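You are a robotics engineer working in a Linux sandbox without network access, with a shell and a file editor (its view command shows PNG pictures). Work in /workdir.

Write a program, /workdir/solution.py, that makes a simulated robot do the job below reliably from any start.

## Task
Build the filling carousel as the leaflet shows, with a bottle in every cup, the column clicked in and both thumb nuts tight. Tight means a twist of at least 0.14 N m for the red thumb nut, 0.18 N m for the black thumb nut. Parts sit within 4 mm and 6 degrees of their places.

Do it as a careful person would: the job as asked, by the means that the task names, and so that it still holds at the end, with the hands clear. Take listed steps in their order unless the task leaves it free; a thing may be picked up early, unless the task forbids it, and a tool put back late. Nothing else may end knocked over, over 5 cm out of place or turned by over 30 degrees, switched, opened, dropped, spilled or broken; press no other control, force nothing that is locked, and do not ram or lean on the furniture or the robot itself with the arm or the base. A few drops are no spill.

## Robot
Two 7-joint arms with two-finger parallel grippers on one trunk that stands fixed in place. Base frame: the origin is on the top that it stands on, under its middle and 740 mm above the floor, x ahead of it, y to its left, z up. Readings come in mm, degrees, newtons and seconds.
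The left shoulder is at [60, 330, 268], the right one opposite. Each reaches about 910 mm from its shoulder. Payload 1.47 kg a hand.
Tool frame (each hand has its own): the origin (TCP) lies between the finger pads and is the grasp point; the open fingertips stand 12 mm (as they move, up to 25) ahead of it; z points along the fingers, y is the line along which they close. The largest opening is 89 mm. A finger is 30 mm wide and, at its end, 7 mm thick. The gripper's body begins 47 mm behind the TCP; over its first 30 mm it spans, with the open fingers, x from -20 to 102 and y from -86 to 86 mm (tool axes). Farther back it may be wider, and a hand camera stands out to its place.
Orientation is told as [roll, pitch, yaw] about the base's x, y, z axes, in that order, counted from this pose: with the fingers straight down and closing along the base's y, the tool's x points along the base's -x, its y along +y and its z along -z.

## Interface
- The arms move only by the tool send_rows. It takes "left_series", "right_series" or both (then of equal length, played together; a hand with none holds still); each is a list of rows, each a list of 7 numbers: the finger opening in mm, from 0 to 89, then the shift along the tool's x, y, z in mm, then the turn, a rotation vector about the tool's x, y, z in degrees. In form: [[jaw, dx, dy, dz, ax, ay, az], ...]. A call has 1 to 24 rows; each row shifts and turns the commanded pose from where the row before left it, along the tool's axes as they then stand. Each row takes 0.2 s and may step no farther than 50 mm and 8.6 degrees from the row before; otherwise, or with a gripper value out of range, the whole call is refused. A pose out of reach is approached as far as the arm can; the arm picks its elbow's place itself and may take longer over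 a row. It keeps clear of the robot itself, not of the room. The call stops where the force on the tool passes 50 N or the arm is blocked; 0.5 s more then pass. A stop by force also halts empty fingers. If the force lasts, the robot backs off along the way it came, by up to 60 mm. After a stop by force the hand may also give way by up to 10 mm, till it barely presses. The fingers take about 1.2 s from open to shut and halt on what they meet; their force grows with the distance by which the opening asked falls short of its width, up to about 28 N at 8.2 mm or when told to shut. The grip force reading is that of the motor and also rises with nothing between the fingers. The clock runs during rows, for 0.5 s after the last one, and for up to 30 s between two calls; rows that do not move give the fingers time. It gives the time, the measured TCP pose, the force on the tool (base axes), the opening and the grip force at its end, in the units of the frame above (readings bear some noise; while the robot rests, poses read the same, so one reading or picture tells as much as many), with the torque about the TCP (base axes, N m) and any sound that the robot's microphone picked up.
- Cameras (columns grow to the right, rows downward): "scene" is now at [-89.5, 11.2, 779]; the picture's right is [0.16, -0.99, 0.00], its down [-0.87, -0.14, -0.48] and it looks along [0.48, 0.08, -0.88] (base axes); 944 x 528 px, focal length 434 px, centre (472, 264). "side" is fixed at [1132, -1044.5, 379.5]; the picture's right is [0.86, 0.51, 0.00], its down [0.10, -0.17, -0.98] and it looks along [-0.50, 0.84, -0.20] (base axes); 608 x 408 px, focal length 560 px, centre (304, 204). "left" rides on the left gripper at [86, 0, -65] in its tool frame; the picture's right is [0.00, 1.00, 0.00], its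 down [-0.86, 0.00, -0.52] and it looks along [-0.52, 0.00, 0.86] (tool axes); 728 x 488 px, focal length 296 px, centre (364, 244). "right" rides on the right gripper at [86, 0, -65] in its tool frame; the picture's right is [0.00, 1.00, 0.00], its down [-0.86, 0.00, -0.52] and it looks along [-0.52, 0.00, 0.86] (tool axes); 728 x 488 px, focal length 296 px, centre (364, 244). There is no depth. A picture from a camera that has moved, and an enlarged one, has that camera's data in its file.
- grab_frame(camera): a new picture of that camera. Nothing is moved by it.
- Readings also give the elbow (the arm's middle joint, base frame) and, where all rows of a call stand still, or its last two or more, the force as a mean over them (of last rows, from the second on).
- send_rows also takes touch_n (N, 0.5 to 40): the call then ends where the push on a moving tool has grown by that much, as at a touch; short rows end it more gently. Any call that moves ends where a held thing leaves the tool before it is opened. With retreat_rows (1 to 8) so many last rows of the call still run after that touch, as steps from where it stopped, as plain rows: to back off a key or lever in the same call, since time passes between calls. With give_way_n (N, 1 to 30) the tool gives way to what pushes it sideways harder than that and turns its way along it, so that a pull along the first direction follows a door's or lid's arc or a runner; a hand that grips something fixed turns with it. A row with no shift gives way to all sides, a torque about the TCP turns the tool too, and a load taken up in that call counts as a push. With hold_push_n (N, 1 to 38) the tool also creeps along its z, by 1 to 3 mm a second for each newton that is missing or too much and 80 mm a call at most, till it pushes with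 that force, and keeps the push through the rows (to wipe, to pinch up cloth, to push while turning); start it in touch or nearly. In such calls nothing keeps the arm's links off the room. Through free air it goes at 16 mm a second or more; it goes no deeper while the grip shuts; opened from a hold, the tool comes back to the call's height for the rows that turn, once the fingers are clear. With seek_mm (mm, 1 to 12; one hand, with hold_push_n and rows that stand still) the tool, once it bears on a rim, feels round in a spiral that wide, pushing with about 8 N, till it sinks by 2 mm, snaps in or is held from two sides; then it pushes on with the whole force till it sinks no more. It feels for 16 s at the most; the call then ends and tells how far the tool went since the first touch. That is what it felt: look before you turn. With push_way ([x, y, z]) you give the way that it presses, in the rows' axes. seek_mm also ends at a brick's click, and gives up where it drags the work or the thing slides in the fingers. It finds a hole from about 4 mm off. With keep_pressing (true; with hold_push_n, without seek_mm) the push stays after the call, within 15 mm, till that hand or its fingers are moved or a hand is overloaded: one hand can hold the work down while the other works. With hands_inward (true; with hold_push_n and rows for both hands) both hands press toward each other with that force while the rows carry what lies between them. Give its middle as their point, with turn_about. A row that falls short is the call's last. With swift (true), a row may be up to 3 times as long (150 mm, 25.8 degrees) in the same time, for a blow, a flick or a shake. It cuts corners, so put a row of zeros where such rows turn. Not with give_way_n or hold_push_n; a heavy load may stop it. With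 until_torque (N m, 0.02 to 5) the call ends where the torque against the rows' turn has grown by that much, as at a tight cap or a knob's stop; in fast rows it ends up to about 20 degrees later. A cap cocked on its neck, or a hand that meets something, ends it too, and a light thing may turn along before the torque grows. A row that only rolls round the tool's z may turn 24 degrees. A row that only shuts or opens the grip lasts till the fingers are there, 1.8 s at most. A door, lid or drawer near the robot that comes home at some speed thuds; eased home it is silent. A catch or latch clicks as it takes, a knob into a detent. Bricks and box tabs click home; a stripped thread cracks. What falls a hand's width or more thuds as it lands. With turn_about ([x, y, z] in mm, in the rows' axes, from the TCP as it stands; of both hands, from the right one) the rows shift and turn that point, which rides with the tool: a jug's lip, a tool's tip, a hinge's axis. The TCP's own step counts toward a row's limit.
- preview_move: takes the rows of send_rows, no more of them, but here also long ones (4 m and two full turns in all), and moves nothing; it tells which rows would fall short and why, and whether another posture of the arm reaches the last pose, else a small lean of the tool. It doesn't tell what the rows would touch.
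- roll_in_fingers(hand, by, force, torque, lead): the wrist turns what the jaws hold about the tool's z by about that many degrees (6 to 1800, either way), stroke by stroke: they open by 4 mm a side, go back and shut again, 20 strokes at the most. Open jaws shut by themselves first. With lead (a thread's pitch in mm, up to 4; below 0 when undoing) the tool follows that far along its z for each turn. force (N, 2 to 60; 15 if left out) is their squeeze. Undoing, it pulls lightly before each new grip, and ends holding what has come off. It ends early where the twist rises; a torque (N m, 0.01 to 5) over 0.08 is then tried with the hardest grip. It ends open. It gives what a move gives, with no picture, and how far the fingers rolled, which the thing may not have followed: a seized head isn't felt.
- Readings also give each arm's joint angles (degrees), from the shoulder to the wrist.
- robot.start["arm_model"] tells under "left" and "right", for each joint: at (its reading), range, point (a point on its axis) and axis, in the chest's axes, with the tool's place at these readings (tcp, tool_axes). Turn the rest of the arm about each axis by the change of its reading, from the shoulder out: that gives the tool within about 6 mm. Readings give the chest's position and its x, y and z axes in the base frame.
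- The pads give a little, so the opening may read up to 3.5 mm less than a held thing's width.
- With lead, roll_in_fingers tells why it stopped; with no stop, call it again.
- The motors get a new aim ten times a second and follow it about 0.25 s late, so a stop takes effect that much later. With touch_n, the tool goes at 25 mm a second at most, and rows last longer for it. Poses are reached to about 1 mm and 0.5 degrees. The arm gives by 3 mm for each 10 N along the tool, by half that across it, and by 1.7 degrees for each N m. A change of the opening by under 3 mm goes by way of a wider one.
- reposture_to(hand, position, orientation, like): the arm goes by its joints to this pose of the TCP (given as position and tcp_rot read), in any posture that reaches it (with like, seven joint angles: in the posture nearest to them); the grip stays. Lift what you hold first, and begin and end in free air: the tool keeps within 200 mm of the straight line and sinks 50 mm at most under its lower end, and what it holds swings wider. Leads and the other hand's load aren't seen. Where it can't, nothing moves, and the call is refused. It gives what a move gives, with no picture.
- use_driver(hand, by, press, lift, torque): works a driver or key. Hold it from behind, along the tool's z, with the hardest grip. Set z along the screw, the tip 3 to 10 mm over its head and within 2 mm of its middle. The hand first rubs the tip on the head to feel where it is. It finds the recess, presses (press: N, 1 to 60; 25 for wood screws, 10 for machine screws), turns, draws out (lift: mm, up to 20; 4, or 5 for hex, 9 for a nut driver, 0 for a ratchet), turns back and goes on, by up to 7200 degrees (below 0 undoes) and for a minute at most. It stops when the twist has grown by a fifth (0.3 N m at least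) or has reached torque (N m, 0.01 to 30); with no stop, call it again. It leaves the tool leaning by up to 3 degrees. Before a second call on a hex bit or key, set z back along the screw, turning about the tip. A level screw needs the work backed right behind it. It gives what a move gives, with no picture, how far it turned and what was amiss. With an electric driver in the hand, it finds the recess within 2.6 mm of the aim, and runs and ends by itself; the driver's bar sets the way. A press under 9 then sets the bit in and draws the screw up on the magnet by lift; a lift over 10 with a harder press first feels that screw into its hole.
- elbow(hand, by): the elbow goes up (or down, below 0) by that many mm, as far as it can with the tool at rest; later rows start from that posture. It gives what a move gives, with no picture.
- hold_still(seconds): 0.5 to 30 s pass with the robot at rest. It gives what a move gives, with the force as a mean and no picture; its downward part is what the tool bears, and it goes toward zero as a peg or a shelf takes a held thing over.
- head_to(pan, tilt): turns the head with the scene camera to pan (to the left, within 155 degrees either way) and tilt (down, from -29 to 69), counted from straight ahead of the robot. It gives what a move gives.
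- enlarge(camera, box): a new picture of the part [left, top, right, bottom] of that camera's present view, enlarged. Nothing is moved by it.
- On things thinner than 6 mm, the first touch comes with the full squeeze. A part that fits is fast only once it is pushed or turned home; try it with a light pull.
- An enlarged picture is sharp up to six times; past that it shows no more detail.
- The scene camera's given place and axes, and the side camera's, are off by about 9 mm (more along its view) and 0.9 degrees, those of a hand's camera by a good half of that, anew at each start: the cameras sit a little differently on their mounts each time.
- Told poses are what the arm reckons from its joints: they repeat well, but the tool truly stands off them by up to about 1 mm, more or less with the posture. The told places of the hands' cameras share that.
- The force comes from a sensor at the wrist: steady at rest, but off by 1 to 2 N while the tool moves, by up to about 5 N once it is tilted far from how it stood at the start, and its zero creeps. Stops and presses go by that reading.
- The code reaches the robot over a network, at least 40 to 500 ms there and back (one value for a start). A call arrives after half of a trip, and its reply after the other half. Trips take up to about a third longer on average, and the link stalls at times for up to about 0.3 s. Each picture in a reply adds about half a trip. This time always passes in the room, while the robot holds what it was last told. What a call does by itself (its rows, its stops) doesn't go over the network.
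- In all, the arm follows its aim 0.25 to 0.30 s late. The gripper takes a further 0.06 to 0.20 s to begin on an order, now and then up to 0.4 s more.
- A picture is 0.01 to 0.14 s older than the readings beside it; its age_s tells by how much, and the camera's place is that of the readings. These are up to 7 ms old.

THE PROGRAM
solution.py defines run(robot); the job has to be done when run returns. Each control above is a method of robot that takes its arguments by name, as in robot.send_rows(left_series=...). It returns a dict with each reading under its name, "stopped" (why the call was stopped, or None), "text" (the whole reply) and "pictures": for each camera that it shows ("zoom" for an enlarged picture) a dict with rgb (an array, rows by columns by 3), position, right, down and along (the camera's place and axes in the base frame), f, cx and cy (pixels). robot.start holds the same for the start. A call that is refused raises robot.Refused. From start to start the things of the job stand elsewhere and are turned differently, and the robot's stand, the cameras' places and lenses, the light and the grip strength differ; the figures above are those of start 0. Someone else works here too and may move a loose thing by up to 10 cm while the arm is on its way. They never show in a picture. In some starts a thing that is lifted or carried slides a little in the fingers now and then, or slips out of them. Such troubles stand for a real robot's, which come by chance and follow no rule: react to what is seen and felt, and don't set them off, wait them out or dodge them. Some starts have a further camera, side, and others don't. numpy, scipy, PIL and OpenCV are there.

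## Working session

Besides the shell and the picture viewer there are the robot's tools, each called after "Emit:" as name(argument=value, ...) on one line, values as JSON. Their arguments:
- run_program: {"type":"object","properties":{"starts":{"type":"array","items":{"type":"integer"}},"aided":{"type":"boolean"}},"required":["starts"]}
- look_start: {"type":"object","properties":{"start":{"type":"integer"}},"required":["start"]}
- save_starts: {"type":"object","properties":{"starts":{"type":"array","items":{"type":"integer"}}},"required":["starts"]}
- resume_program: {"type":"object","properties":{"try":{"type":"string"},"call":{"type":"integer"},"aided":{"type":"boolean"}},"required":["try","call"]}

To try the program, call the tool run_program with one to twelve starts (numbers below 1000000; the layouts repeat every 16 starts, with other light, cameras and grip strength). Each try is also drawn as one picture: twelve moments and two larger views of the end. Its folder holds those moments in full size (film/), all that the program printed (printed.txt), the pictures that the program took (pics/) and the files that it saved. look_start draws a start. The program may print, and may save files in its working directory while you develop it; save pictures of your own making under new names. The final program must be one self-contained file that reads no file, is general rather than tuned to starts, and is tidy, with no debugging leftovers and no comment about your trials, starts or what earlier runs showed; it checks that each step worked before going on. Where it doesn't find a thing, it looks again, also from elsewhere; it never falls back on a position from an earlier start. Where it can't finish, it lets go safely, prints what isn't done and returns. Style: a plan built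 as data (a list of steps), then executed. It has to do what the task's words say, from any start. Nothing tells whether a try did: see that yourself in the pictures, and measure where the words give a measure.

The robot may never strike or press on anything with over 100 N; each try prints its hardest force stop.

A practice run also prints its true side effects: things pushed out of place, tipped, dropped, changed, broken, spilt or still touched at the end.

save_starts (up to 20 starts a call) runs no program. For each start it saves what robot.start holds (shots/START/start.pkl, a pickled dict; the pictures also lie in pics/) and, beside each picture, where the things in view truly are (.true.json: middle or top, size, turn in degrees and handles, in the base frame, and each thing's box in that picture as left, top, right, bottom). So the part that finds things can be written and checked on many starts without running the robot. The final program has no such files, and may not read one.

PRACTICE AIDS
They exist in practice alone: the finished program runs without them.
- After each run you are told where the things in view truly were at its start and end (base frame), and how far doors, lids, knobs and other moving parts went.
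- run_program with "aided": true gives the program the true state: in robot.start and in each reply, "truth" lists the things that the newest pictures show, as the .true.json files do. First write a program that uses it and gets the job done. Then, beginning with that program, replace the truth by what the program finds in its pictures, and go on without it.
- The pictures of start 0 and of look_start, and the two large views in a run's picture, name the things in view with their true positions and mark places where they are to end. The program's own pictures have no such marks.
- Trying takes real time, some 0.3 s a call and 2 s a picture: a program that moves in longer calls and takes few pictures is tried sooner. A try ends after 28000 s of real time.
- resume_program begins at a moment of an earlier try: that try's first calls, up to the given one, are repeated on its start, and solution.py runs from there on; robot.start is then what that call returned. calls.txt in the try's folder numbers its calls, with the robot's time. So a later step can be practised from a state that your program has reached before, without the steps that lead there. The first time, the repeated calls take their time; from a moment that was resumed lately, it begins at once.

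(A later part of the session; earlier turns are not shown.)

View /workdir/runs/043_start48/film.png

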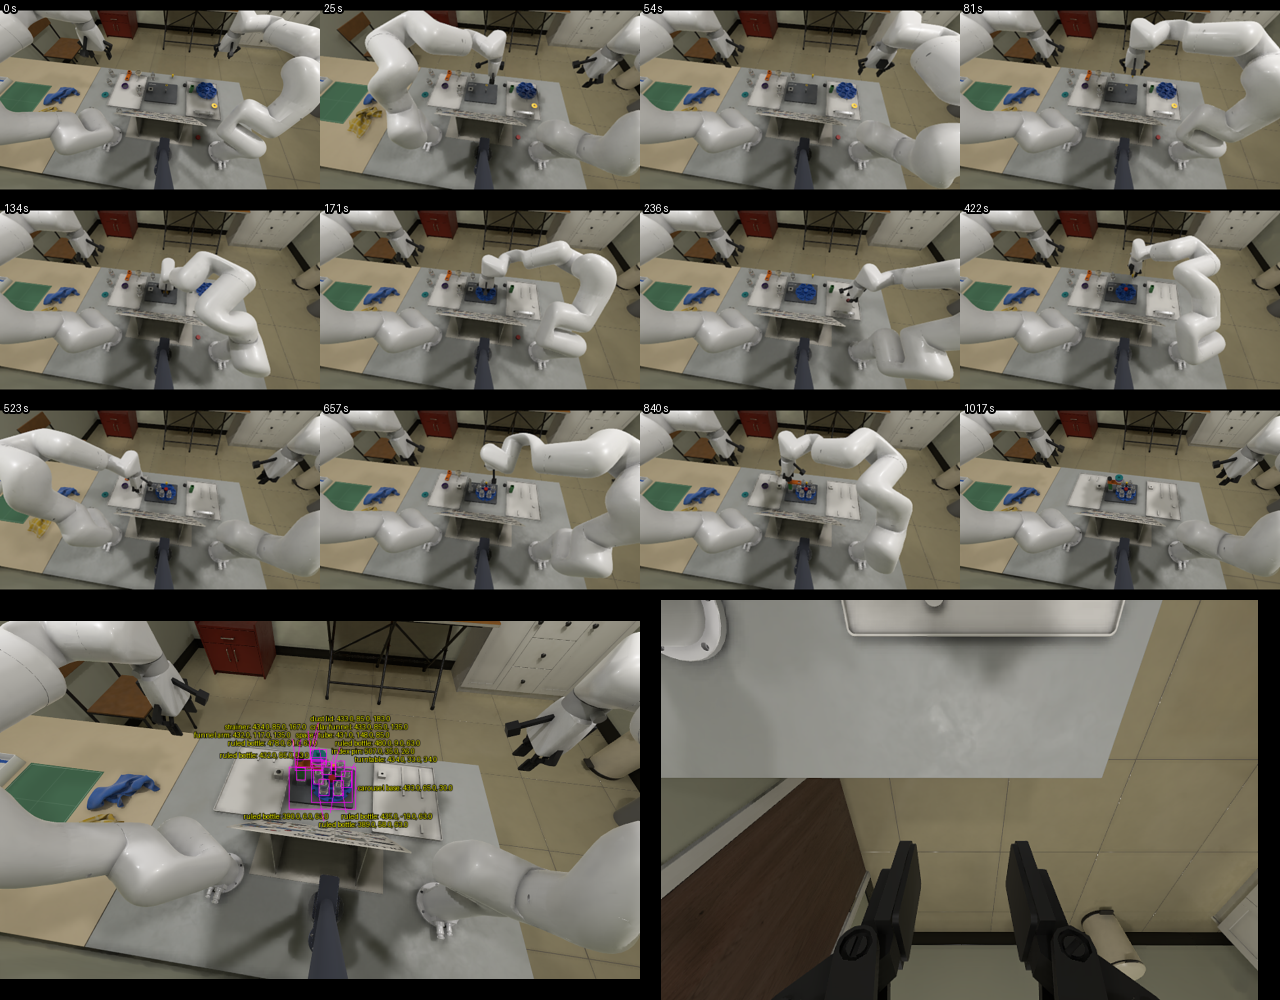

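```bash
cd /workdir; wc -l src/*.py; ls runs | tail -8; cat dev/build.sh; cat dev/show.sh
```

```text
   278 src/a_geometry.py
   172 src/b_arm.py
   170 src/c_kit.py
   293 src/d_vision.py
    98 src/e_scene.py
   320 src/f_hand.py
   357 src/g_find.py
   232 src/h_grasp.py
   472 src/i_work.py
    39 src/j_plan.py
  2431 total
042_start33
042_start43
042_start45
042_start46
043_start48
043_start53
043_start57
043_start62
#!/bin/bash
cd /workdir; cat src/*.py "$@" > solution.py; python3 -m py_compile solution.py && echo built
#!/bin/bash
# terse view of logs: lines without deep indentation
for d in "$@"; do echo "--- $d"; grep -Ev '^\[[0-9]+ [0-9]+s\]     ' runs/$d/log.txt | grep -Ev '== .* cost [0-4]\.[0-9] ' | cut -c1-${W:-230} | uniq -f2; done
```

```bash
cd /workdir; cat src/i_work.py
```

```text
# ---------------------------------------------------------------- taking a part

def close_look(hand, thing, T=None):
    shape = thing.kind.shape
    return hand.look(hand.box_round(apply(thing.pose if T is None else T, shape.middle), shape.radius + 8))


def track(scene, thing, views):
    """Refits a loose part to views that were just taken."""
    kind, hidden = thing.kind, scene.hider(thing)
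    starts = [thing.pose, *(shift(*offset) @ thing.pose for offset in 3 * RIM[::3] if len(views) == 1)]
    poses = [settle(scene, views, kind, T, hidden, spread=(4, 4, 2, 3, 3, 4), reaches=(6, 3, 1.5, 0.8)) for T in starts]
    T = max(poses, key=lambda T: likeness(views, kind, T, hidden)[0] - 0.005 * kind.shape.stray(thing.pose, T))
    score, seen = likeness(views[-1:], kind, T, hidden)
    if score < LIKELY and seen > 0.3:
        raise Lost(f"the {kind.name} is not where it was", thing)
    thing.pose = T


def widest_opening(hand, thing, grip, poses):
    """An opening with as much play round the part as its neighbours allow."""
    def room(play):
        way = np.array(chain(poses[0], poses[1:], 4, 8))
        rows = placed_all(inverse(thing.pose) @ way, hand_balls(round(grip.width + 2 * play)))
        own = thing.kind.shape.distance(rows[:, :3]) - rows[:, 3]
        return min(hand.scene.room(placed_all(way, padded_hand(grip.width + 2 * play)), [thing]).min(), own.min())

    enough = min(room(PLAY) - 0.3, 2.5)
    return grip.width + 2 * next((play for play in (10, 7, 5) if room(play) >= enough and not by_a_post(poses[-1])), grip.play)


def pick(hand, thing, grasp):
    def poses():
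        return fetch_poses(thing, thing.pose @ grasp.tool)

    name, width, planned = thing.kind.name, grasp.grip.width, thing.pose
    opening = widest_opening(hand, thing, grasp.grip, poses()[1:3])
    hand.tried.append(poses()[2])
    hand.open(opening)
    hand.travel(poses()[0], poses()[1:], grasp.posture)
    views = [close_look(hand, thing)]
    track(hand.scene, thing, views)
    if thing.kind.shape.stray(planned, thing.pose) > 7:
        raise Trouble(f"the {name} lies otherwise than it seemed")
    hand.check_reach(*poses()[1:])
    hand.go(poses()[1])
    views.append(close_look(hand, thing))
    track(hand.scene, thing, views)
    near, T, up = poses()[1:]
    hand.go(near)
    hand.move(T, touch_n=7)
    arrived = gap(hand.at, T) < 2.5
    if arrived:
        hand.open(0)
    if not arrived or not -3.6 - grasp.grip.give < hand.width - width < 2.5:
        hand.barred.append(T)
        hand.open(opening)
        hand.move(backed(hand.aim, gap(near, hand.aim) + 20))
        raise Lost(f"the fingers did not {'get' if arrived else 'reach'} the {name}", thing)
    hand.load, hand.hold, hand.grip = thing, inverse(grasp.tool), grasp.grip
    if grasp.grip.give and hand.width < width - grasp.grip.give / 2:
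        hand.hold, hand.grip = hand.hold @ turn(Z, wrap(jaw_azimuth(grasp.tool), 90)), thing.kind.grips[0]
    if hand.move(between(T, up, 8 / gap(T, up)), touch_n=12)["stopped"]:
        hand.move(T)
        let_go(hand, thing)
        raise Trouble(f"the {name} is held fast")
    hand.go(up, step=20)


# ---------------------------------------------------------------- setting a part

TIP_ROOM = 4.0  # between the fingertips and what a nut is screwed onto


@dataclass(eq=False)
class Step:
    """seat: the part's pose on the thing onto which it goes. rise: how far above the seat it is still free.
    drop: how far above the seat it is let go. twist: the least torque for a nut. part: set once the step is done."""
    action: Callable
    kind: Kind
    onto: Kind
    seat: np.ndarray
    rise: float
    drop: float = 0.0
    twist: float = 0.0
    part: Thing = None

    def suits(self, grip, tools):
        """Which tool poses in the part's frame will do: a nut has to be held along its axis."""
        along = (tools[..., 2, 2] < -0.999) & (np.linalg.norm(tools[..., :2, 3], axis=-1) < 2)
        return (along | (not self.twist)) & (not grip.give)


def blended(old, new, shape, noise, share):
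    """A new measurement, drawn toward the old one where the two differ by no more than noise."""
    return new if shape.stray(old, new) > noise else between(old, new, share)


def check_hold(hand):
    """Measures how the part sits in the fingers; gives how far it has slid."""
    thing, kind, hidden = hand.load, hand.load.kind, hand.scene.hider(hand.load)
    views, pads = [close_look(hand, thing, hand.at @ hand.hold)], hand.at @ shift(z=15)
    spin = 3 if kind.symmetry and not hand.grip.sides else 0.2

    def fitted(leeway, dx=0, dz=0, pitch=0):
        start = nudge(pads, (dx, 0, dz, 0, pitch, 0)) @ inverse(pads) @ thing.pose
        T = fit(views, kind.shape, start, (leeway, 0.2, leeway, 0.3, 1.5 * leeway, spin), hidden, (5, 2.5, 1.2, 0.6), pads)
        return likeness(views, kind, T, hidden)[0], T

    score, T = fitted(0.25)
    still = kind.shape.stray(thing.pose, T) < 1.5
    if score < SURE or not still:
        others = [fitted(2.5, *slide) for slide in itertools.product((-6, 0, 6), (-5, 0, 5, 10), (-10, 0, 10))]
        score, T = max([(score + 0.06 * still, T), *others], key=lambda pair: pair[0])
    if score < 0.8 * LIKELY:
        raise Trouble(f"the {kind.name} does not sit in the fingers as it should")
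    slid = kind.shape.stray(thing.pose, T)
    thing.pose, hand.hold = T, inverse(hand.at) @ T
    return slid


def check_base(hand, onto):
    """Measures the base, with all that is built on it, and the part that is to take the next one."""
    scene, base = hand.scene, hand.scene.one(BASE)
    views, hidden = [hand.look()], scene.hider(base)
    T = fit(views, BASE.shape, base.pose, (3, 3, 0, 0, 0, 1), hidden, (5, 2.5, 1.2))
    score, seen = agreement(views, BASE.shape, T, hidden)
    if score < LIKELY and seen > 0.3:
        raise Lost("the base is not where it was", base)
    if views[0].frame[2, 2] < -0.6 and score > LIKELY:
        hand.base = blended(base.pose, T, BASE.shape, 5, 0.35)
        scene.move_base(hand.base)
    if onto is not base:
        views, shape, hidden = [close_look(hand, onto)], onto.kind.shape, scene.hider(onto)
        T = fit(views, shape, onto.pose, (1, 1, 0, 0, 0, 2), hidden, (3, 1.5, 0.7))
        if agreement(views, shape, T, hidden)[0] > LIKELY:
            onto.pose = blended(onto.pose, T, shape, 3, 0.6)


def seek(hand, push):
    """Feels round for the hole while pressing straight down."""
    down = -Z @ hand.at[:3, :3]
    reply = hand.send([hand.aim] * 6, hold_push_n=push, seek_mm=4, push_way=down.tolist())
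    hand.aim = hand.at
    hand.feel_load()
    return reply


def sink(hand, T):
    """Lowers the part by touch to just past the tool pose T; gives how far above T it came to rest."""
    hand.move(raised(hand.aim, T[2, 3] - 3.5 - hand.aim[2, 3]), touch_n=6)
    return hand.at[2, 3] - T[2, 3]


def insert(hand, step, T):
    """Lowers the part onto its seat, feeling for the way in wherever it bears on a rim."""
    home = min(0.45 * step.rise, 5)
    for _ in range(4):
        before = hand.at[2, 3]
        if sink(hand, T) < home:
            return
        seek(hand, 10)
        if hand.at[2, 3] > before - 1.5:
            break
    raise Trouble(f"the {step.kind.name} does not go down onto its seat")


def lock(hand, step, T):
    """Dips the pin into the nearest notch, draws the turntable by it over the hole, and inserts it."""
    scene, turntable, shape = hand.scene, hand.scene.one(TURNTABLE), TURNTABLE.shape
    views, hidden, stud = [hand.look()], scene.hider(turntable), scene.one(BASE).pose @ STUD
    poses = [fit(views, shape, turntable.pose @ turn(Z, yaw), (0.5, 0.5, 0, 0, 0, 8), hidden, (8, 5, 2.5, 1)) for yaw in range(-30, 30, 10)]
    turntable.pose = max(poses, key=lambda T: agreement(views, shape, T, hidden)[0])
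    askew = wrap(heading(inverse(stud) @ turntable.pose), 60)
    if abs(askew) > 1:
        arc = [stud @ turn(Z, yaw) @ inverse(stud) @ T for yaw in np.linspace(askew, 0, int(abs(askew) / 6) + 2)]
        hand.go(raised(arc[0], step.rise + 4), step=20)
        insert(hand, step, raised(arc[0], 15.5))
        hand.go(*(raised(U, 13) for U in arc[1:]), step=3, swing=2)
    insert(hand, step, T)
    turntable.pose = stud @ shift(z=turntable.pose[2, 3])


def press(hand, push):
    hand.move(raised(hand.aim, -push / 2), touch_n=push)


def click(hand, step, T):
    """Pushes the column down till it is heard to snap in, or else holds against a light pull."""
    hand.heard = ""
    insert(hand, step, T)
    for push in (12, 24, 36):
        if "snap" in hand.heard:
            return
        press(hand, push)
    holds = hand.move(raised(hand.aim, 10), step=0.5, touch_n=4)["stopped"]
    press(hand, 24)
    if not holds:
        raise Trouble("the column does not click in")


def roll(hand, turns, **options):
    """Rolls a nut on, or off for turns below 0; gives why that stopped early, if it did."""
    reply = hand.call("roll_in_fingers", by=360 * turns, lead=PITCH if turns > 0 else -PITCH, **options)
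    hand.jaw = hand.width
    return reply["stopped"]


def screw(hand, step, T):
    """Runs the nut down its thread and pulls it tight; takes it off again where that fails."""
    if sink(hand, T) > step.rise + 1.5:
        seek(hand, 8)
    if hand.at[2, 3] - T[2, 3] > step.rise + 1.5:
        raise Trouble(f"the {step.kind.name} does not find its thread")
    thing, hand.load = hand.load, None
    thing.pose = T @ hand.hold
    roll(hand, 2, torque=1.2 * step.twist)
    lift = thing.pose[2, 3] + TIP_ROOM + fingertip(hand.grip.width) - T[2, 3]
    hand.go(raised(hand.aim, lift))
    T, hand.hold = raised(T, lift), shift(z=lift) @ hand.hold
    for _ in range(6):
        stopped, above = roll(hand, 5, torque=1.2 * step.twist), hand.at[2, 3] - T[2, 3]
        if stopped and above > 3:
            break
        if above < -1.5:
            hand.go(raised(hand.aim, -above))
        if stopped and tighten(hand, step.twist):
            return
    for _ in range(4):
        roll(hand, -5, force=28)
        if hand.width < hand.grip.width + 2:
            hand.load, hand.jaw = thing, 0.0
            break
    raise Trouble(f"the {step.kind.name} does not come tight")


def tighten(hand, twist):
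    """Turns the nut on with the hardest grip; gives whether the wrist felt well more than the twist.

    It ends with a push, which keeps what the nut sits on clicked in.
    """
    if not hand.joints.trace(hand.q, chain(hand.aim, [hand.aim @ turn(Z, 50)], 20, 8)):
        hand.go(hand.aim @ turn(Z, -60))
    rest, most, opening = hand.moment[2], 0.0, hand.jaw
    hand.open(0)
    for _ in range(16):
        hand.move(hand.aim @ turn(Z, 2.5))
        most = max(most, hand.moment[2] - rest)
        if most > max(1.3 * twist, twist + 0.07):
            break
    press(hand, 12)
    hand.open(opening)
    hand.aim = hand.at
    return most > 1.15 * twist


def let_go(hand, thing):
    hand.load = None
    hand.open(max(hand.jaw, hand.grip.width + 2 * PLAY))
    hand.aim = hand.at
    hand.go(backed(hand.aim, stand_off(thing, hand.at) + 20), step=20)


def seat_poses(scene, step):
    seat = raised(scene.one(step.onto).pose @ step.seat, step.drop)
    return [seat @ T for T in step.kind.turns()]


def place(hand, step):
    """Takes the held part to its seat, does the step's action, lets go and looks whether it sits."""
    scene, thing, onto = hand.scene, hand.load, hand.scene.one(step.onto)
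    scene.move_base(hand.base)
    end = choose_end(hand, seat_poses(scene, step), step.rise) if step.suits(hand.grip, inverse(hand.hold)) else None
    if end is None:
        put_down(hand)
        raise Trouble(f"the {step.kind.name} could not be set as it was held")
    seat = inverse(onto.pose) @ end
    above, *then = set_poses(end @ inverse(hand.hold), step.rise)
    hand.tried.append(then[0])
    hand.travel(above, then)
    if check_hold(hand) > 4 or not step.suits(hand.grip, inverse(hand.hold)):
        raise Trouble(f"the {thing.kind.name} has slid in the fingers")
    check_base(hand, onto)
    T = onto.pose @ seat @ inverse(hand.hold)
    hand.check_reach(*set_poses(T, step.rise))
    hand.go(raised(T, step.rise + 25))
    hand.go(raised(T, step.rise + 4), step=20)
    step.action(hand, step, T)
    thing.pose = onto.pose @ step.seat
    let_go(hand, thing)
    if not sits(scene, thing, [close_look(hand, thing)]):
        check_seat(hand, thing)
    thing.built, step.part = True, thing


def sits(scene, thing, views):
    """Whether the views bear out that the part is where it belongs."""
    kind, hidden = thing.kind, scene.hider(thing)
    T = fit(views, kind.shape, thing.pose, (0.5, 0.5, 0.25, 0.7, 0.7, 2), hidden, (4, 2, 1, 0.6))
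    return likeness(views, kind, T, hidden)[0] > LIKELY and near_enough(kind, thing.pose, T, 2.5, 1.5, 3)


def near_enough(kind, A, B, aside, above, tilt):
    off = apply(B - A, kind.shape.middle)
    return np.linalg.norm(off[:2]) < aside and abs(off[2]) < above and angle(A[:3, 2], B[:3, 2]) < tilt


def check_seat(hand, thing):
    """Looks at a doubtful part from all sides."""
    kind, hidden = thing.kind, hand.scene.hider(thing)
    views = views_round(hand, thing.middle, kind.shape.radius + 25, max(200, 370 - thing.middle[2]))
    if not views or sits(hand.scene, thing, views):
        return
    poses = [fit(views, kind.shape, raised(thing.pose, up), (3, 3, 4, 6, 6, 6), hidden, (8, 5, 2.5, 1.2, 0.6)) for up in (0, 6, 12, 18)]
    T = max(poses, key=lambda T: likeness(views, kind, T, hidden)[0])
    score, seen = likeness(views, kind, T, hidden)
    if score < 0.8 * LIKELY and seen > 0.8:
        raise Lost(f"the {kind.name} is not on its seat", thing)
    if score > LIKELY and not near_enough(kind, thing.pose, T, 6, 3.5, 5):
        thing.pose = T
        raise Trouble(f"the {kind.name} sits askew")


def put_down(hand, rests=None):
    """Sets what the hand holds on a free spot, in the first of the rests that the hold allows."""
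    thing = hand.load
    ends = (choose_end(hand, rest_ends(hand, thing, rest), 10) for rest in rests or thing.kind.landings())
    end = next((end for end in ends if end is not None), None)
    if end is None:
        raise Trouble(f"there is no spot for the {thing.kind.name}")
    above, *then = set_poses(end @ inverse(hand.hold), 10)
    hand.travel(above, then)
    with suppress(Trouble):
        check_hold(hand)
    T = end @ inverse(hand.hold)
    hand.go(raised(T, 22))
    hand.move(raised(T, -6), touch_n=3)
    thing.pose = hand.at @ hand.hold
    let_go(hand, thing)
    track(hand.scene, thing, [close_look(hand, thing)])


# ---------------------------------------------------------------- one step

def next_part(scene, hands, kind):
    """The loose part of this kind that has the most room round it; it is searched for where none is known."""
    for _ in range(2):
        if not scene.loose(kind):
            look_everywhere(scene, hands)
    if not scene.loose(kind):
        raise Trouble(f"the {kind.name} was not found")
    return max(scene.loose(kind), key=lambda thing: thing.middle[0])


def in_turn(hands, thing):
    """Each hand, the nearer first, with the other one out of the way."""
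    for hand in sorted(hands, key=lambda hand: -hand.sign * thing.middle[1]):
        hand.other.park()
        yield hand


def take(scene, hands, step, thing):
    """Picks the part up in a grasp that can set it; gives the hand, or None where there is no such grasp."""
    for hand in in_turn(hands, thing):
        grasp = choose_grasp(hand, thing, seat_poses(scene, step), step.rise, step.suits)
        if grasp:
            pick(hand, thing, grasp)
            return hand
    return None


def move_aside(hands, thing):
    """Takes the part to an open spot and sets it there as upright as one grasp allows."""
    known = {}
    for rest in thing.kind.landings():
        for hand in in_turn(hands, thing):
            grasp = choose_grasp(hand, thing, rest_ends(hand, thing, rest), 10, step=5, known=known)
            if grasp:
                pick(hand, thing, grasp)
                return put_down(hand, [rest])
    raise Lost(f"neither hand can take the {thing.kind.name}", thing)


def back_off(hand):
    """Takes the hand up out of whatever it was doing."""
    if not hand.load and hand.jaw < hand.width + 3:
        hand.open(hand.width + 8)
    hand.aim = hand.at
    if hand.load:
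        hand.move(raised(hand.at, max(min(175 - (hand.at @ hand.hold)[2, 3], 120), 0) if near_base(hand) else 0), step=15)
    else:
        hand.move(backed(hand.at, 40), step=20)


def near_base(hand):
    return np.linalg.norm((hand.at[:3, 3] - hand.scene.one(BASE).middle)[:2]) < 130


def recover(scene, hands, trouble):
    """Brings the hands into the open, and finds what was lost."""
    for hand in hands:
        if not hand.parked():
            back_off(hand)
    if isinstance(trouble, Lost) and trouble.thing.kind is BASE:
        find_base_again(scene, max(hands, key=lambda hand: hand.load is not None))
    elif isinstance(trouble, Lost) and trouble.thing in scene.things:
        scene.things.remove(trouble.thing)
        look_round(scene, hands, trouble.thing.middle)


def carry_out(scene, hands, step):
    """Does one step, trying again in other ways where something goes wrong."""
    troubles, said, with_this_hold = [], [], 0
    for hand in hands:
        hand.tried, hand.barred = [], []
    for _ in range(16):
        try:
            while troubles:
                recover(scene, hands, troubles.pop())
            hand = next((hand for hand in hands if hand.load), None)
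            if hand and with_this_hold >= 3:
                put_down(hand)
                continue
            if not hand:
                thing, with_this_hold = next_part(scene, hands, step.kind), 0
                hand = take(scene, hands, step, thing)
                if not hand:
                    move_aside(hands, thing)
                    continue
            with_this_hold += 1
            return place(hand, step)
        except Trouble as trouble:
            print(f"{step.kind.name}: {trouble}")
            troubles.append(trouble)
            said.append(str(trouble))
            if said.count(said[-1]) > 5:
                break
    raise Trouble(f"the {step.kind.name} could not be built in")


def inspect(scene, hands, plan):
    """Looks over the whole carousel and reopens the steps whose parts have left their seats."""
    hand, base = max(hands, key=lambda hand: not hand.parked()), scene.one(BASE)
    views = views_round(hand, apply(base.pose, (10, 0, 90)), 135, 350)
    scene.move_base(fit(views, BASE.shape, base.pose, (3, 3, 0, 0, 0, 1), scene.hider(base), (5, 2.5, 1.2)) if views else base.pose)
    for step in plan:
        thing = step.part
        shows = agreement(views, step.kind.shape, thing.pose, scene.hider(thing))[1] > 1
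        if shows and not sits(scene, thing, views):
            try:
                check_seat(hand, thing)
            except Trouble as trouble:
                print(f"{step.kind.name}: {trouble}")
                thing.built, step.part = False, None
                recover(scene, hands, trouble)


def leave(hands):
    """Sets down what is still held and takes the hands away."""
    for hand in sorted(hands, key=Hand.parked):
        with suppress(Trouble):
            if hand.load:
                back_off(hand)
                put_down(hand)
        with suppress(Trouble):
            if hand.load:
                hand.move(raised(hand.at, -hand.at[2, 3]), touch_n=3)
                let_go(hand, hand.load)
        with suppress(Trouble):
            hand.park()
```

```bash
cd /workdir; cat src/j_plan.py
```

```text
# ---------------------------------------------------------------- the plan

def make_plan():
    return [
        Step(insert, RING, BASE, STUD @ shift(z=PLATE_TOP), rise=43, drop=2),
        Step(insert, TURNTABLE, BASE, STUD @ shift(z=19), rise=41),
        Step(screw, RED_NUT, BASE, STUD @ shift(z=50), rise=9, twist=0.14),
        Step(lock, PIN, BASE, PIN_HOLE @ shift(z=3.5), rise=40),
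        *[Step(insert, BOTTLE, TURNTABLE, cup, rise=19) for cup in CUPS],
        Step(click, COLUMN, BASE, SOCKET @ shift(z=15), rise=30),
        Step(insert, TUBE, COLUMN, shift(z=34.6), rise=112),
        Step(insert, ARM, COLUMN, shift(z=104.7), rise=42),
        Step(screw, BLACK_NUT, COLUMN, shift(z=134.7), rise=9, twist=0.18),
        Step(insert, FUNNEL, ARM, ARM_HOLE @ shift(z=-14), rise=28),
        Step(insert, STRAINER, FUNNEL, shift(z=52), rise=7),
        Step(insert, LID, STRAINER, shift(z=12), rise=7),
    ]


def run(robot):
    scene = Scene()
    left, right = hands = Hand(robot, "left", scene), Hand(robot, "right", scene)
    left.other, right.other = right, left
    plan = make_plan()
    try:
        survey(scene, hands)
        for _ in range(3):
            open_steps = [step for step in plan if not step.part]
            for step in open_steps:
                carry_out(scene, hands, step)
            if open_steps:
                inspect(scene, hands, plan)
    except Trouble as trouble:
        print(f"Giving up: {trouble}")
    leave(hands)
    undone = [step.kind.name for step in plan if not step.part]
    print("Not done: " + ", ".join(undone) if undone else "The carousel is built.")
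```

```bash
cd /workdir; cat src/h_grasp.py
```

```text
# ---------------------------------------------------------------- choosing a grasp

PAD_HALF, PAD_LENGTH = 13.0, 32.0
STEEPEST = 68.0


@dataclass(eq=False)
class Family:
    """Tool poses in a part's frame that differ only by a shift, each with a cost for how poorly it holds."""
    grip: Grip
    tools: np.ndarray
    costs: np.ndarray


@dataclass(eq=False)
class Grasp:
    """tool: the tool's pose in the part's frame. posture: that in which the arm comes up to the part."""
    grip: Grip
    tool: np.ndarray
    cost: float
    posture: np.ndarray


@lru_cache(maxsize=None)
def family(kind, grip, azimuth, lean):
    """The ways to lay the pads on a grip from this direction without meeting the rest of the part."""
    length, tip = grip.high - grip.low, fingertip(grip.width)
    frame = shift(grip.x) @ turn(Z, azimuth)
    facing = turn(Y, lean) @ pose(axes=DOWN) @ shift(z=-tip)
    heights = np.arange(grip.low - 12.5, grip.high + 13, 1.5 if length < 30 else 5)
    tools = np.array([frame @ shift(x, 0, z) @ facing for x in np.arange(-20, 21, 4) for z in heights])
    backs = inverse(tools)
    line = placed_all(backs, np.c_[apply(frame, np.outer(np.linspace(grip.low, grip.high, 41), Z)), np.zeros(41)]).reshape(len(tools), 41, 4)
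    held = (np.abs(line[..., 0]) < PAD_HALF) & (line[..., 2] < tip) & (line[..., 2] > tip - PAD_LENGTH)
    overlap, full = held.mean(1) * length, min(length, 22)
    centre = (line * held[..., None]).sum(1) / (held.sum(1)[:, None] + 1e-9)
    weight = np.linalg.norm(np.cross(backs[:, :3] @ np.r_[kind.shape.middle, 1] - centre[:, :3], backs[:, :3, 2]), axis=1)
    costs = (6 * np.maximum(1 - overlap / full, 0) + 0.1 * np.abs(centre[:, 0]) + 0.03 * weight + 0.03 * (tip - centre[:, 2])
             + 0.03 * np.abs(np.sin(np.radians(lean))) * np.linalg.norm(backs[:, :3] @ np.r_[kind.shape.middle, 1] - centre[:, :3], axis=1)
             + kind.rank(grip))
    keep = np.flatnonzero(overlap >= 0.45 * full)
    rows = placed_all(tools[keep], np.vstack([hand_balls(round(grip.width + 2 * k)) for k in (2, PLAY + 1)]))
    room = (kind.shape.distance(rows[:, :3]) - rows[:, 3]).reshape(len(keep), -1).min(1) if len(keep) else np.zeros(0)
    costs[keep] += 2 * np.maximum(1.5 - room, 0)
    keep = keep[room > 0.5]
    return Family(grip, tools[keep], costs[keep])


def directions(kind, step):
    for grip in kind.grips:
        period = 360 / (kind.symmetry or 360)
        for azimuth in np.arange(0, period, 360 / (grip.sides or 24)):
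            for lean in np.arange(-180, 180, step):
                yield grip, float(azimuth + grip.phase), float(lean)


def slant_cost(parts, tool):
    """For each pose of the part, a cost for how far from straight down the tool then points."""
    _, roll, down = -(parts @ tool)[:, 2, :3].T
    slant = np.degrees(np.arccos(np.clip(down, -1, 1)))
    return np.where((slant < STEEPEST) & (np.abs(roll) < 0.5), (slant / 20) ** 1.5 + 3 * np.abs(roll), np.inf)


def padded_hand(opening):
    """The hand with a margin round all but its fingers."""
    rows = hand_balls(round(opening))
    return rows + np.outer(rows[:, 3] > 8, (0, 0, 0, 3))


def least_room(scene, thing, tools, rows, wanted):
    """The room of these balls at each of the wanted tool poses, the thing aside; 0 for the other poses."""
    room = np.zeros(len(tools))
    if wanted.any():
        room[wanted] = scene.room(placed_all(tools[wanted], rows), [thing]).reshape(wanted.sum(), -1).min(1)
    return room


def crowding(scene, thing, parts, group):
    """For each pose of the part and each tool pose, a cost for how slanted the hand is and how little room it has."""
    slants = slant_cost(parts, group.tools[0])
    closing = [padded_hand(opening)[::3] for opening in np.arange(group.grip.width, group.grip.opening, 15)]
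    rows = np.vstack([*closing, padded_hand(group.grip.opening)])
    costs = np.full((len(parts), len(group.tools)), np.inf)
    for k in np.flatnonzero(np.isfinite(slants)):
        tools = parts[k] @ group.tools
        berth = post_room(tools, group.grip.opening)
        coarse = least_room(scene, thing, tools, BODY_BALLS, berth > -4)
        room = least_room(scene, thing, tools, rows, coarse > 3)
        cost = slants[k] + 2.5 / np.maximum(room, 0.6) + 10 / np.maximum(coarse, 3) + np.maximum(10 - berth, 0)
        costs[k] = np.where(room > 0.6, cost, np.inf)
    return costs


def stand_off(thing, T):
    """How far the tool has to go back from T for the fingertips to be well clear of the part."""
    return float(fingertip(20) - apply(inverse(T) @ thing.pose, thing.kind.shape.skin)[:, 2].min().clip(-20, 20) + 14)


def fetch_poses(thing, T):
    """From where the hand looks, from where it closes in, where it grips, and where it lifts the part to."""
    near = backed(T, stand_off(thing, T))
    if by_a_post(T):
        return [backed(near, 8), near, T, backed(near, 8)]
    return [backed(near, 45), near, T, raised(T, 40)]


def set_poses(T, rise):
    """From where the hand lowers the part, where it lets go, and where it backs off to."""
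    return [raised(T, rise + 25), T, backed(T, 60)]


def postures_for(hand, thing, opening, poses):
    """A few postures at the first of the poses from which the arm can go through the others."""
    if hand.tool_room(chain(poses[0], poses[1:], 8, 8), hand_balls(round(opening)), [thing]).min() > 0.5:
        yield from itertools.islice(hand.postures(poses[0], opening, poses[1:]), 3)


def fetch_posture(hand, thing, grip, T):
    """A posture that the arm can get into, and from which it can fetch the part at the tool pose T; or None."""
    for q in postures_for(hand, thing, grip.opening, fetch_poses(thing, T)):
        if not hand.may_take(T, grip.opening):
            break
        if hand.swing_way(q, grip.opening):
            return q
    return None


def can_set(hand, thing, grip, T, rise):
    return next(postures_for(hand, thing, grip.width + 2 * PLAY, set_poses(T, rise)), None) is not None


def pose_costs(hand, thing, parts, group):
    """The crowding, and more where the hand has to turn far, has been before in this step, or has met something."""
    tools = parts @ group.tools[len(group.tools) // 2]

    def times(poses):
        return sum((np.einsum("nij,ij->n", tools[:, :3, :3], T[:3, :3]) > 2.8)
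                   & (np.linalg.norm(tools[:, :3, 3] - T[:3, 3], axis=1) < 60) for T in poses)

    costs = 0.3 * (1 - tools[:, :3, 0] @ hand.at[:3, 0]) + 2.5 * times(hand.tried)
    return crowding(hand.scene, thing, parts, group) + np.where(times(hand.barred) > 1, np.inf, costs)[:, None]


def choose_grasp(hand, thing, ends, rise, suits=lambda grip, tools: True, step=15.0, known=None):
    """The best grasp with which this hand can take the thing and lower it by rise into one of the ends, or None.

    suits tells of a grip and tool poses in the part's frame which of them will do. Ways of approach are tried step degrees apart.
    known keeps what was learnt about taking the thing, for calls that differ in their ends alone.
    """
    kind, ends, known = thing.kind, np.reshape(ends, (-1, 4, 4)), {} if known is None else known
    level = np.eye(4) if kind.symmetry else turn(Z, np.degrees(np.arctan2(thing.pose[2, 1], thing.pose[2, 0])))
    starts = np.array([thing.pose @ level @ T for T in kind.turns(step)])
    ranked = []
    for grip, azimuth, lean in directions(kind, step):
        tool = turn(Z, azimuth) @ turn(Y, lean) @ pose(axes=DOWN)
        least = slant_cost(starts, tool).min() + slant_cost(ends, tool).min(initial=np.inf) + kind.rank(grip)
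        if np.isfinite(least) and suits(grip, tool):
            ranked.append((least, (grip, azimuth, lean)))
    best = None
    for least, direction in sorted(ranked, key=lambda entry: entry[0]):
        if best and least + 3 >= best.cost:
            break
        group = family(kind, *direction)
        keep = np.broadcast_to(suits(group.grip, group.tools), group.costs.shape)
        if keep.any():
            group = Family(group.grip, group.tools[keep], group.costs[keep])
            if (hand, direction) not in known:
                known[hand, direction] = pose_costs(hand, thing, starts, group)
            best = best_of_family(hand, thing, group, starts, known[hand, direction], ends, rise, best)
    return best


def best_of_family(hand, thing, group, starts, takes, ends, rise, best):
    """The cheapest grasp of the group that the arm can do, if it beats the best; starts that it cannot do are struck from takes."""
    leaves = None
    posture = lru_cache(maxsize=None)(lambda i, k: fetch_posture(hand, thing, group.grip, starts[i] @ group.tools[k]))
    while True:
        total = group.costs + takes.min(0) + (0 if leaves is None else leaves.min(0))
        k = total.argmin()
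        i = takes[:, k].argmin()
        if total[k] >= (best.cost if best else np.inf):
            return best
        if posture(i, k) is None:
            takes[i] = np.inf
        elif leaves is None:
            leaves = pose_costs(hand, thing, ends, group)
        elif can_set(hand, thing, group.grip, ends[leaves[:, k].argmin()] @ group.tools[k], rise):
            return Grasp(group.grip, inverse(thing.pose) @ starts[i] @ group.tools[k], total[k], posture(i, k))
        else:
            leaves[leaves[:, k].argmin()] = np.inf


def jaw_azimuth(tool):
    """From which side of the part's axis a tool with this pose in the part's frame comes."""
    return float(np.degrees(np.arctan2(-tool[0, 1], tool[1, 1])))


def choose_end(hand, ends, rise):
    """The one of the ends into which the hand can best lower what it holds, or None."""
    ends, tool = np.reshape(ends, (-1, 4, 4)), inverse(hand.hold)
    if not hand.load.kind.symmetry:
        ends = ends @ turn(Z, -jaw_azimuth(tool))
    costs = pose_costs(hand, hand.load, ends, Family(hand.grip, tool[None], np.zeros(1)))[:, 0]
    for k in np.argsort(costs)[:np.isfinite(costs).sum()]:
        if can_set(hand, hand.load, hand.grip, ends[k] @ tool, rise):
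            return ends[k]
    return None


def free_spots(hand, thing):
    """A few flat and open spots that are handy for this hand and near the thing."""
    scene, radius = hand.scene, thing.kind.shape.radius
    spots = scene.floor(grid((340, -480), (580, 480), 12))
    rings = [apply(turn(Z, a), reach * X) for a in range(0, 360, 30) for reach in (radius / 2, radius + 8)]
    flat = np.all([(np.abs(scene.floor(spots + ring)[:, 2] - spots[:, 2]) < 1) & (scene.point_room(spots + ring + 3 * Z, [thing]) > 2.5)
                   for ring in rings], axis=0)
    room = np.min([scene.point_room(spots + ring + 45 * Z, [thing]) for ring in rings], axis=0)
    costs = 0.02 * np.linalg.norm(spots - thing.middle, axis=1) + 0.03 * np.linalg.norm(spots - (450, 230 * hand.sign, 0), axis=1) - room / 2
    costs[~flat | (spots[:, 2] > 5)] = np.inf
    for _ in range(2):
        if np.isfinite(costs.min()):
            best = spots[costs.argmin()]
            costs[np.linalg.norm(spots - best, axis=1) < 70] = np.inf
            yield best


def rest_ends(hand, thing, rest):
    """The poses in which a part can take this rest at a free spot."""
    spins = [T for T in thing.kind.turns()[::1 if thing.kind.symmetry else 12] if abs(rest[2, 2]) < 0.99 or T[0, 0] > 0.99]
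    return [shift(*spot) @ turn(Z, yaw) @ rest @ spin for spot in free_spots(hand, thing) for yaw in range(0, 360, 30) for spin in spins]
```

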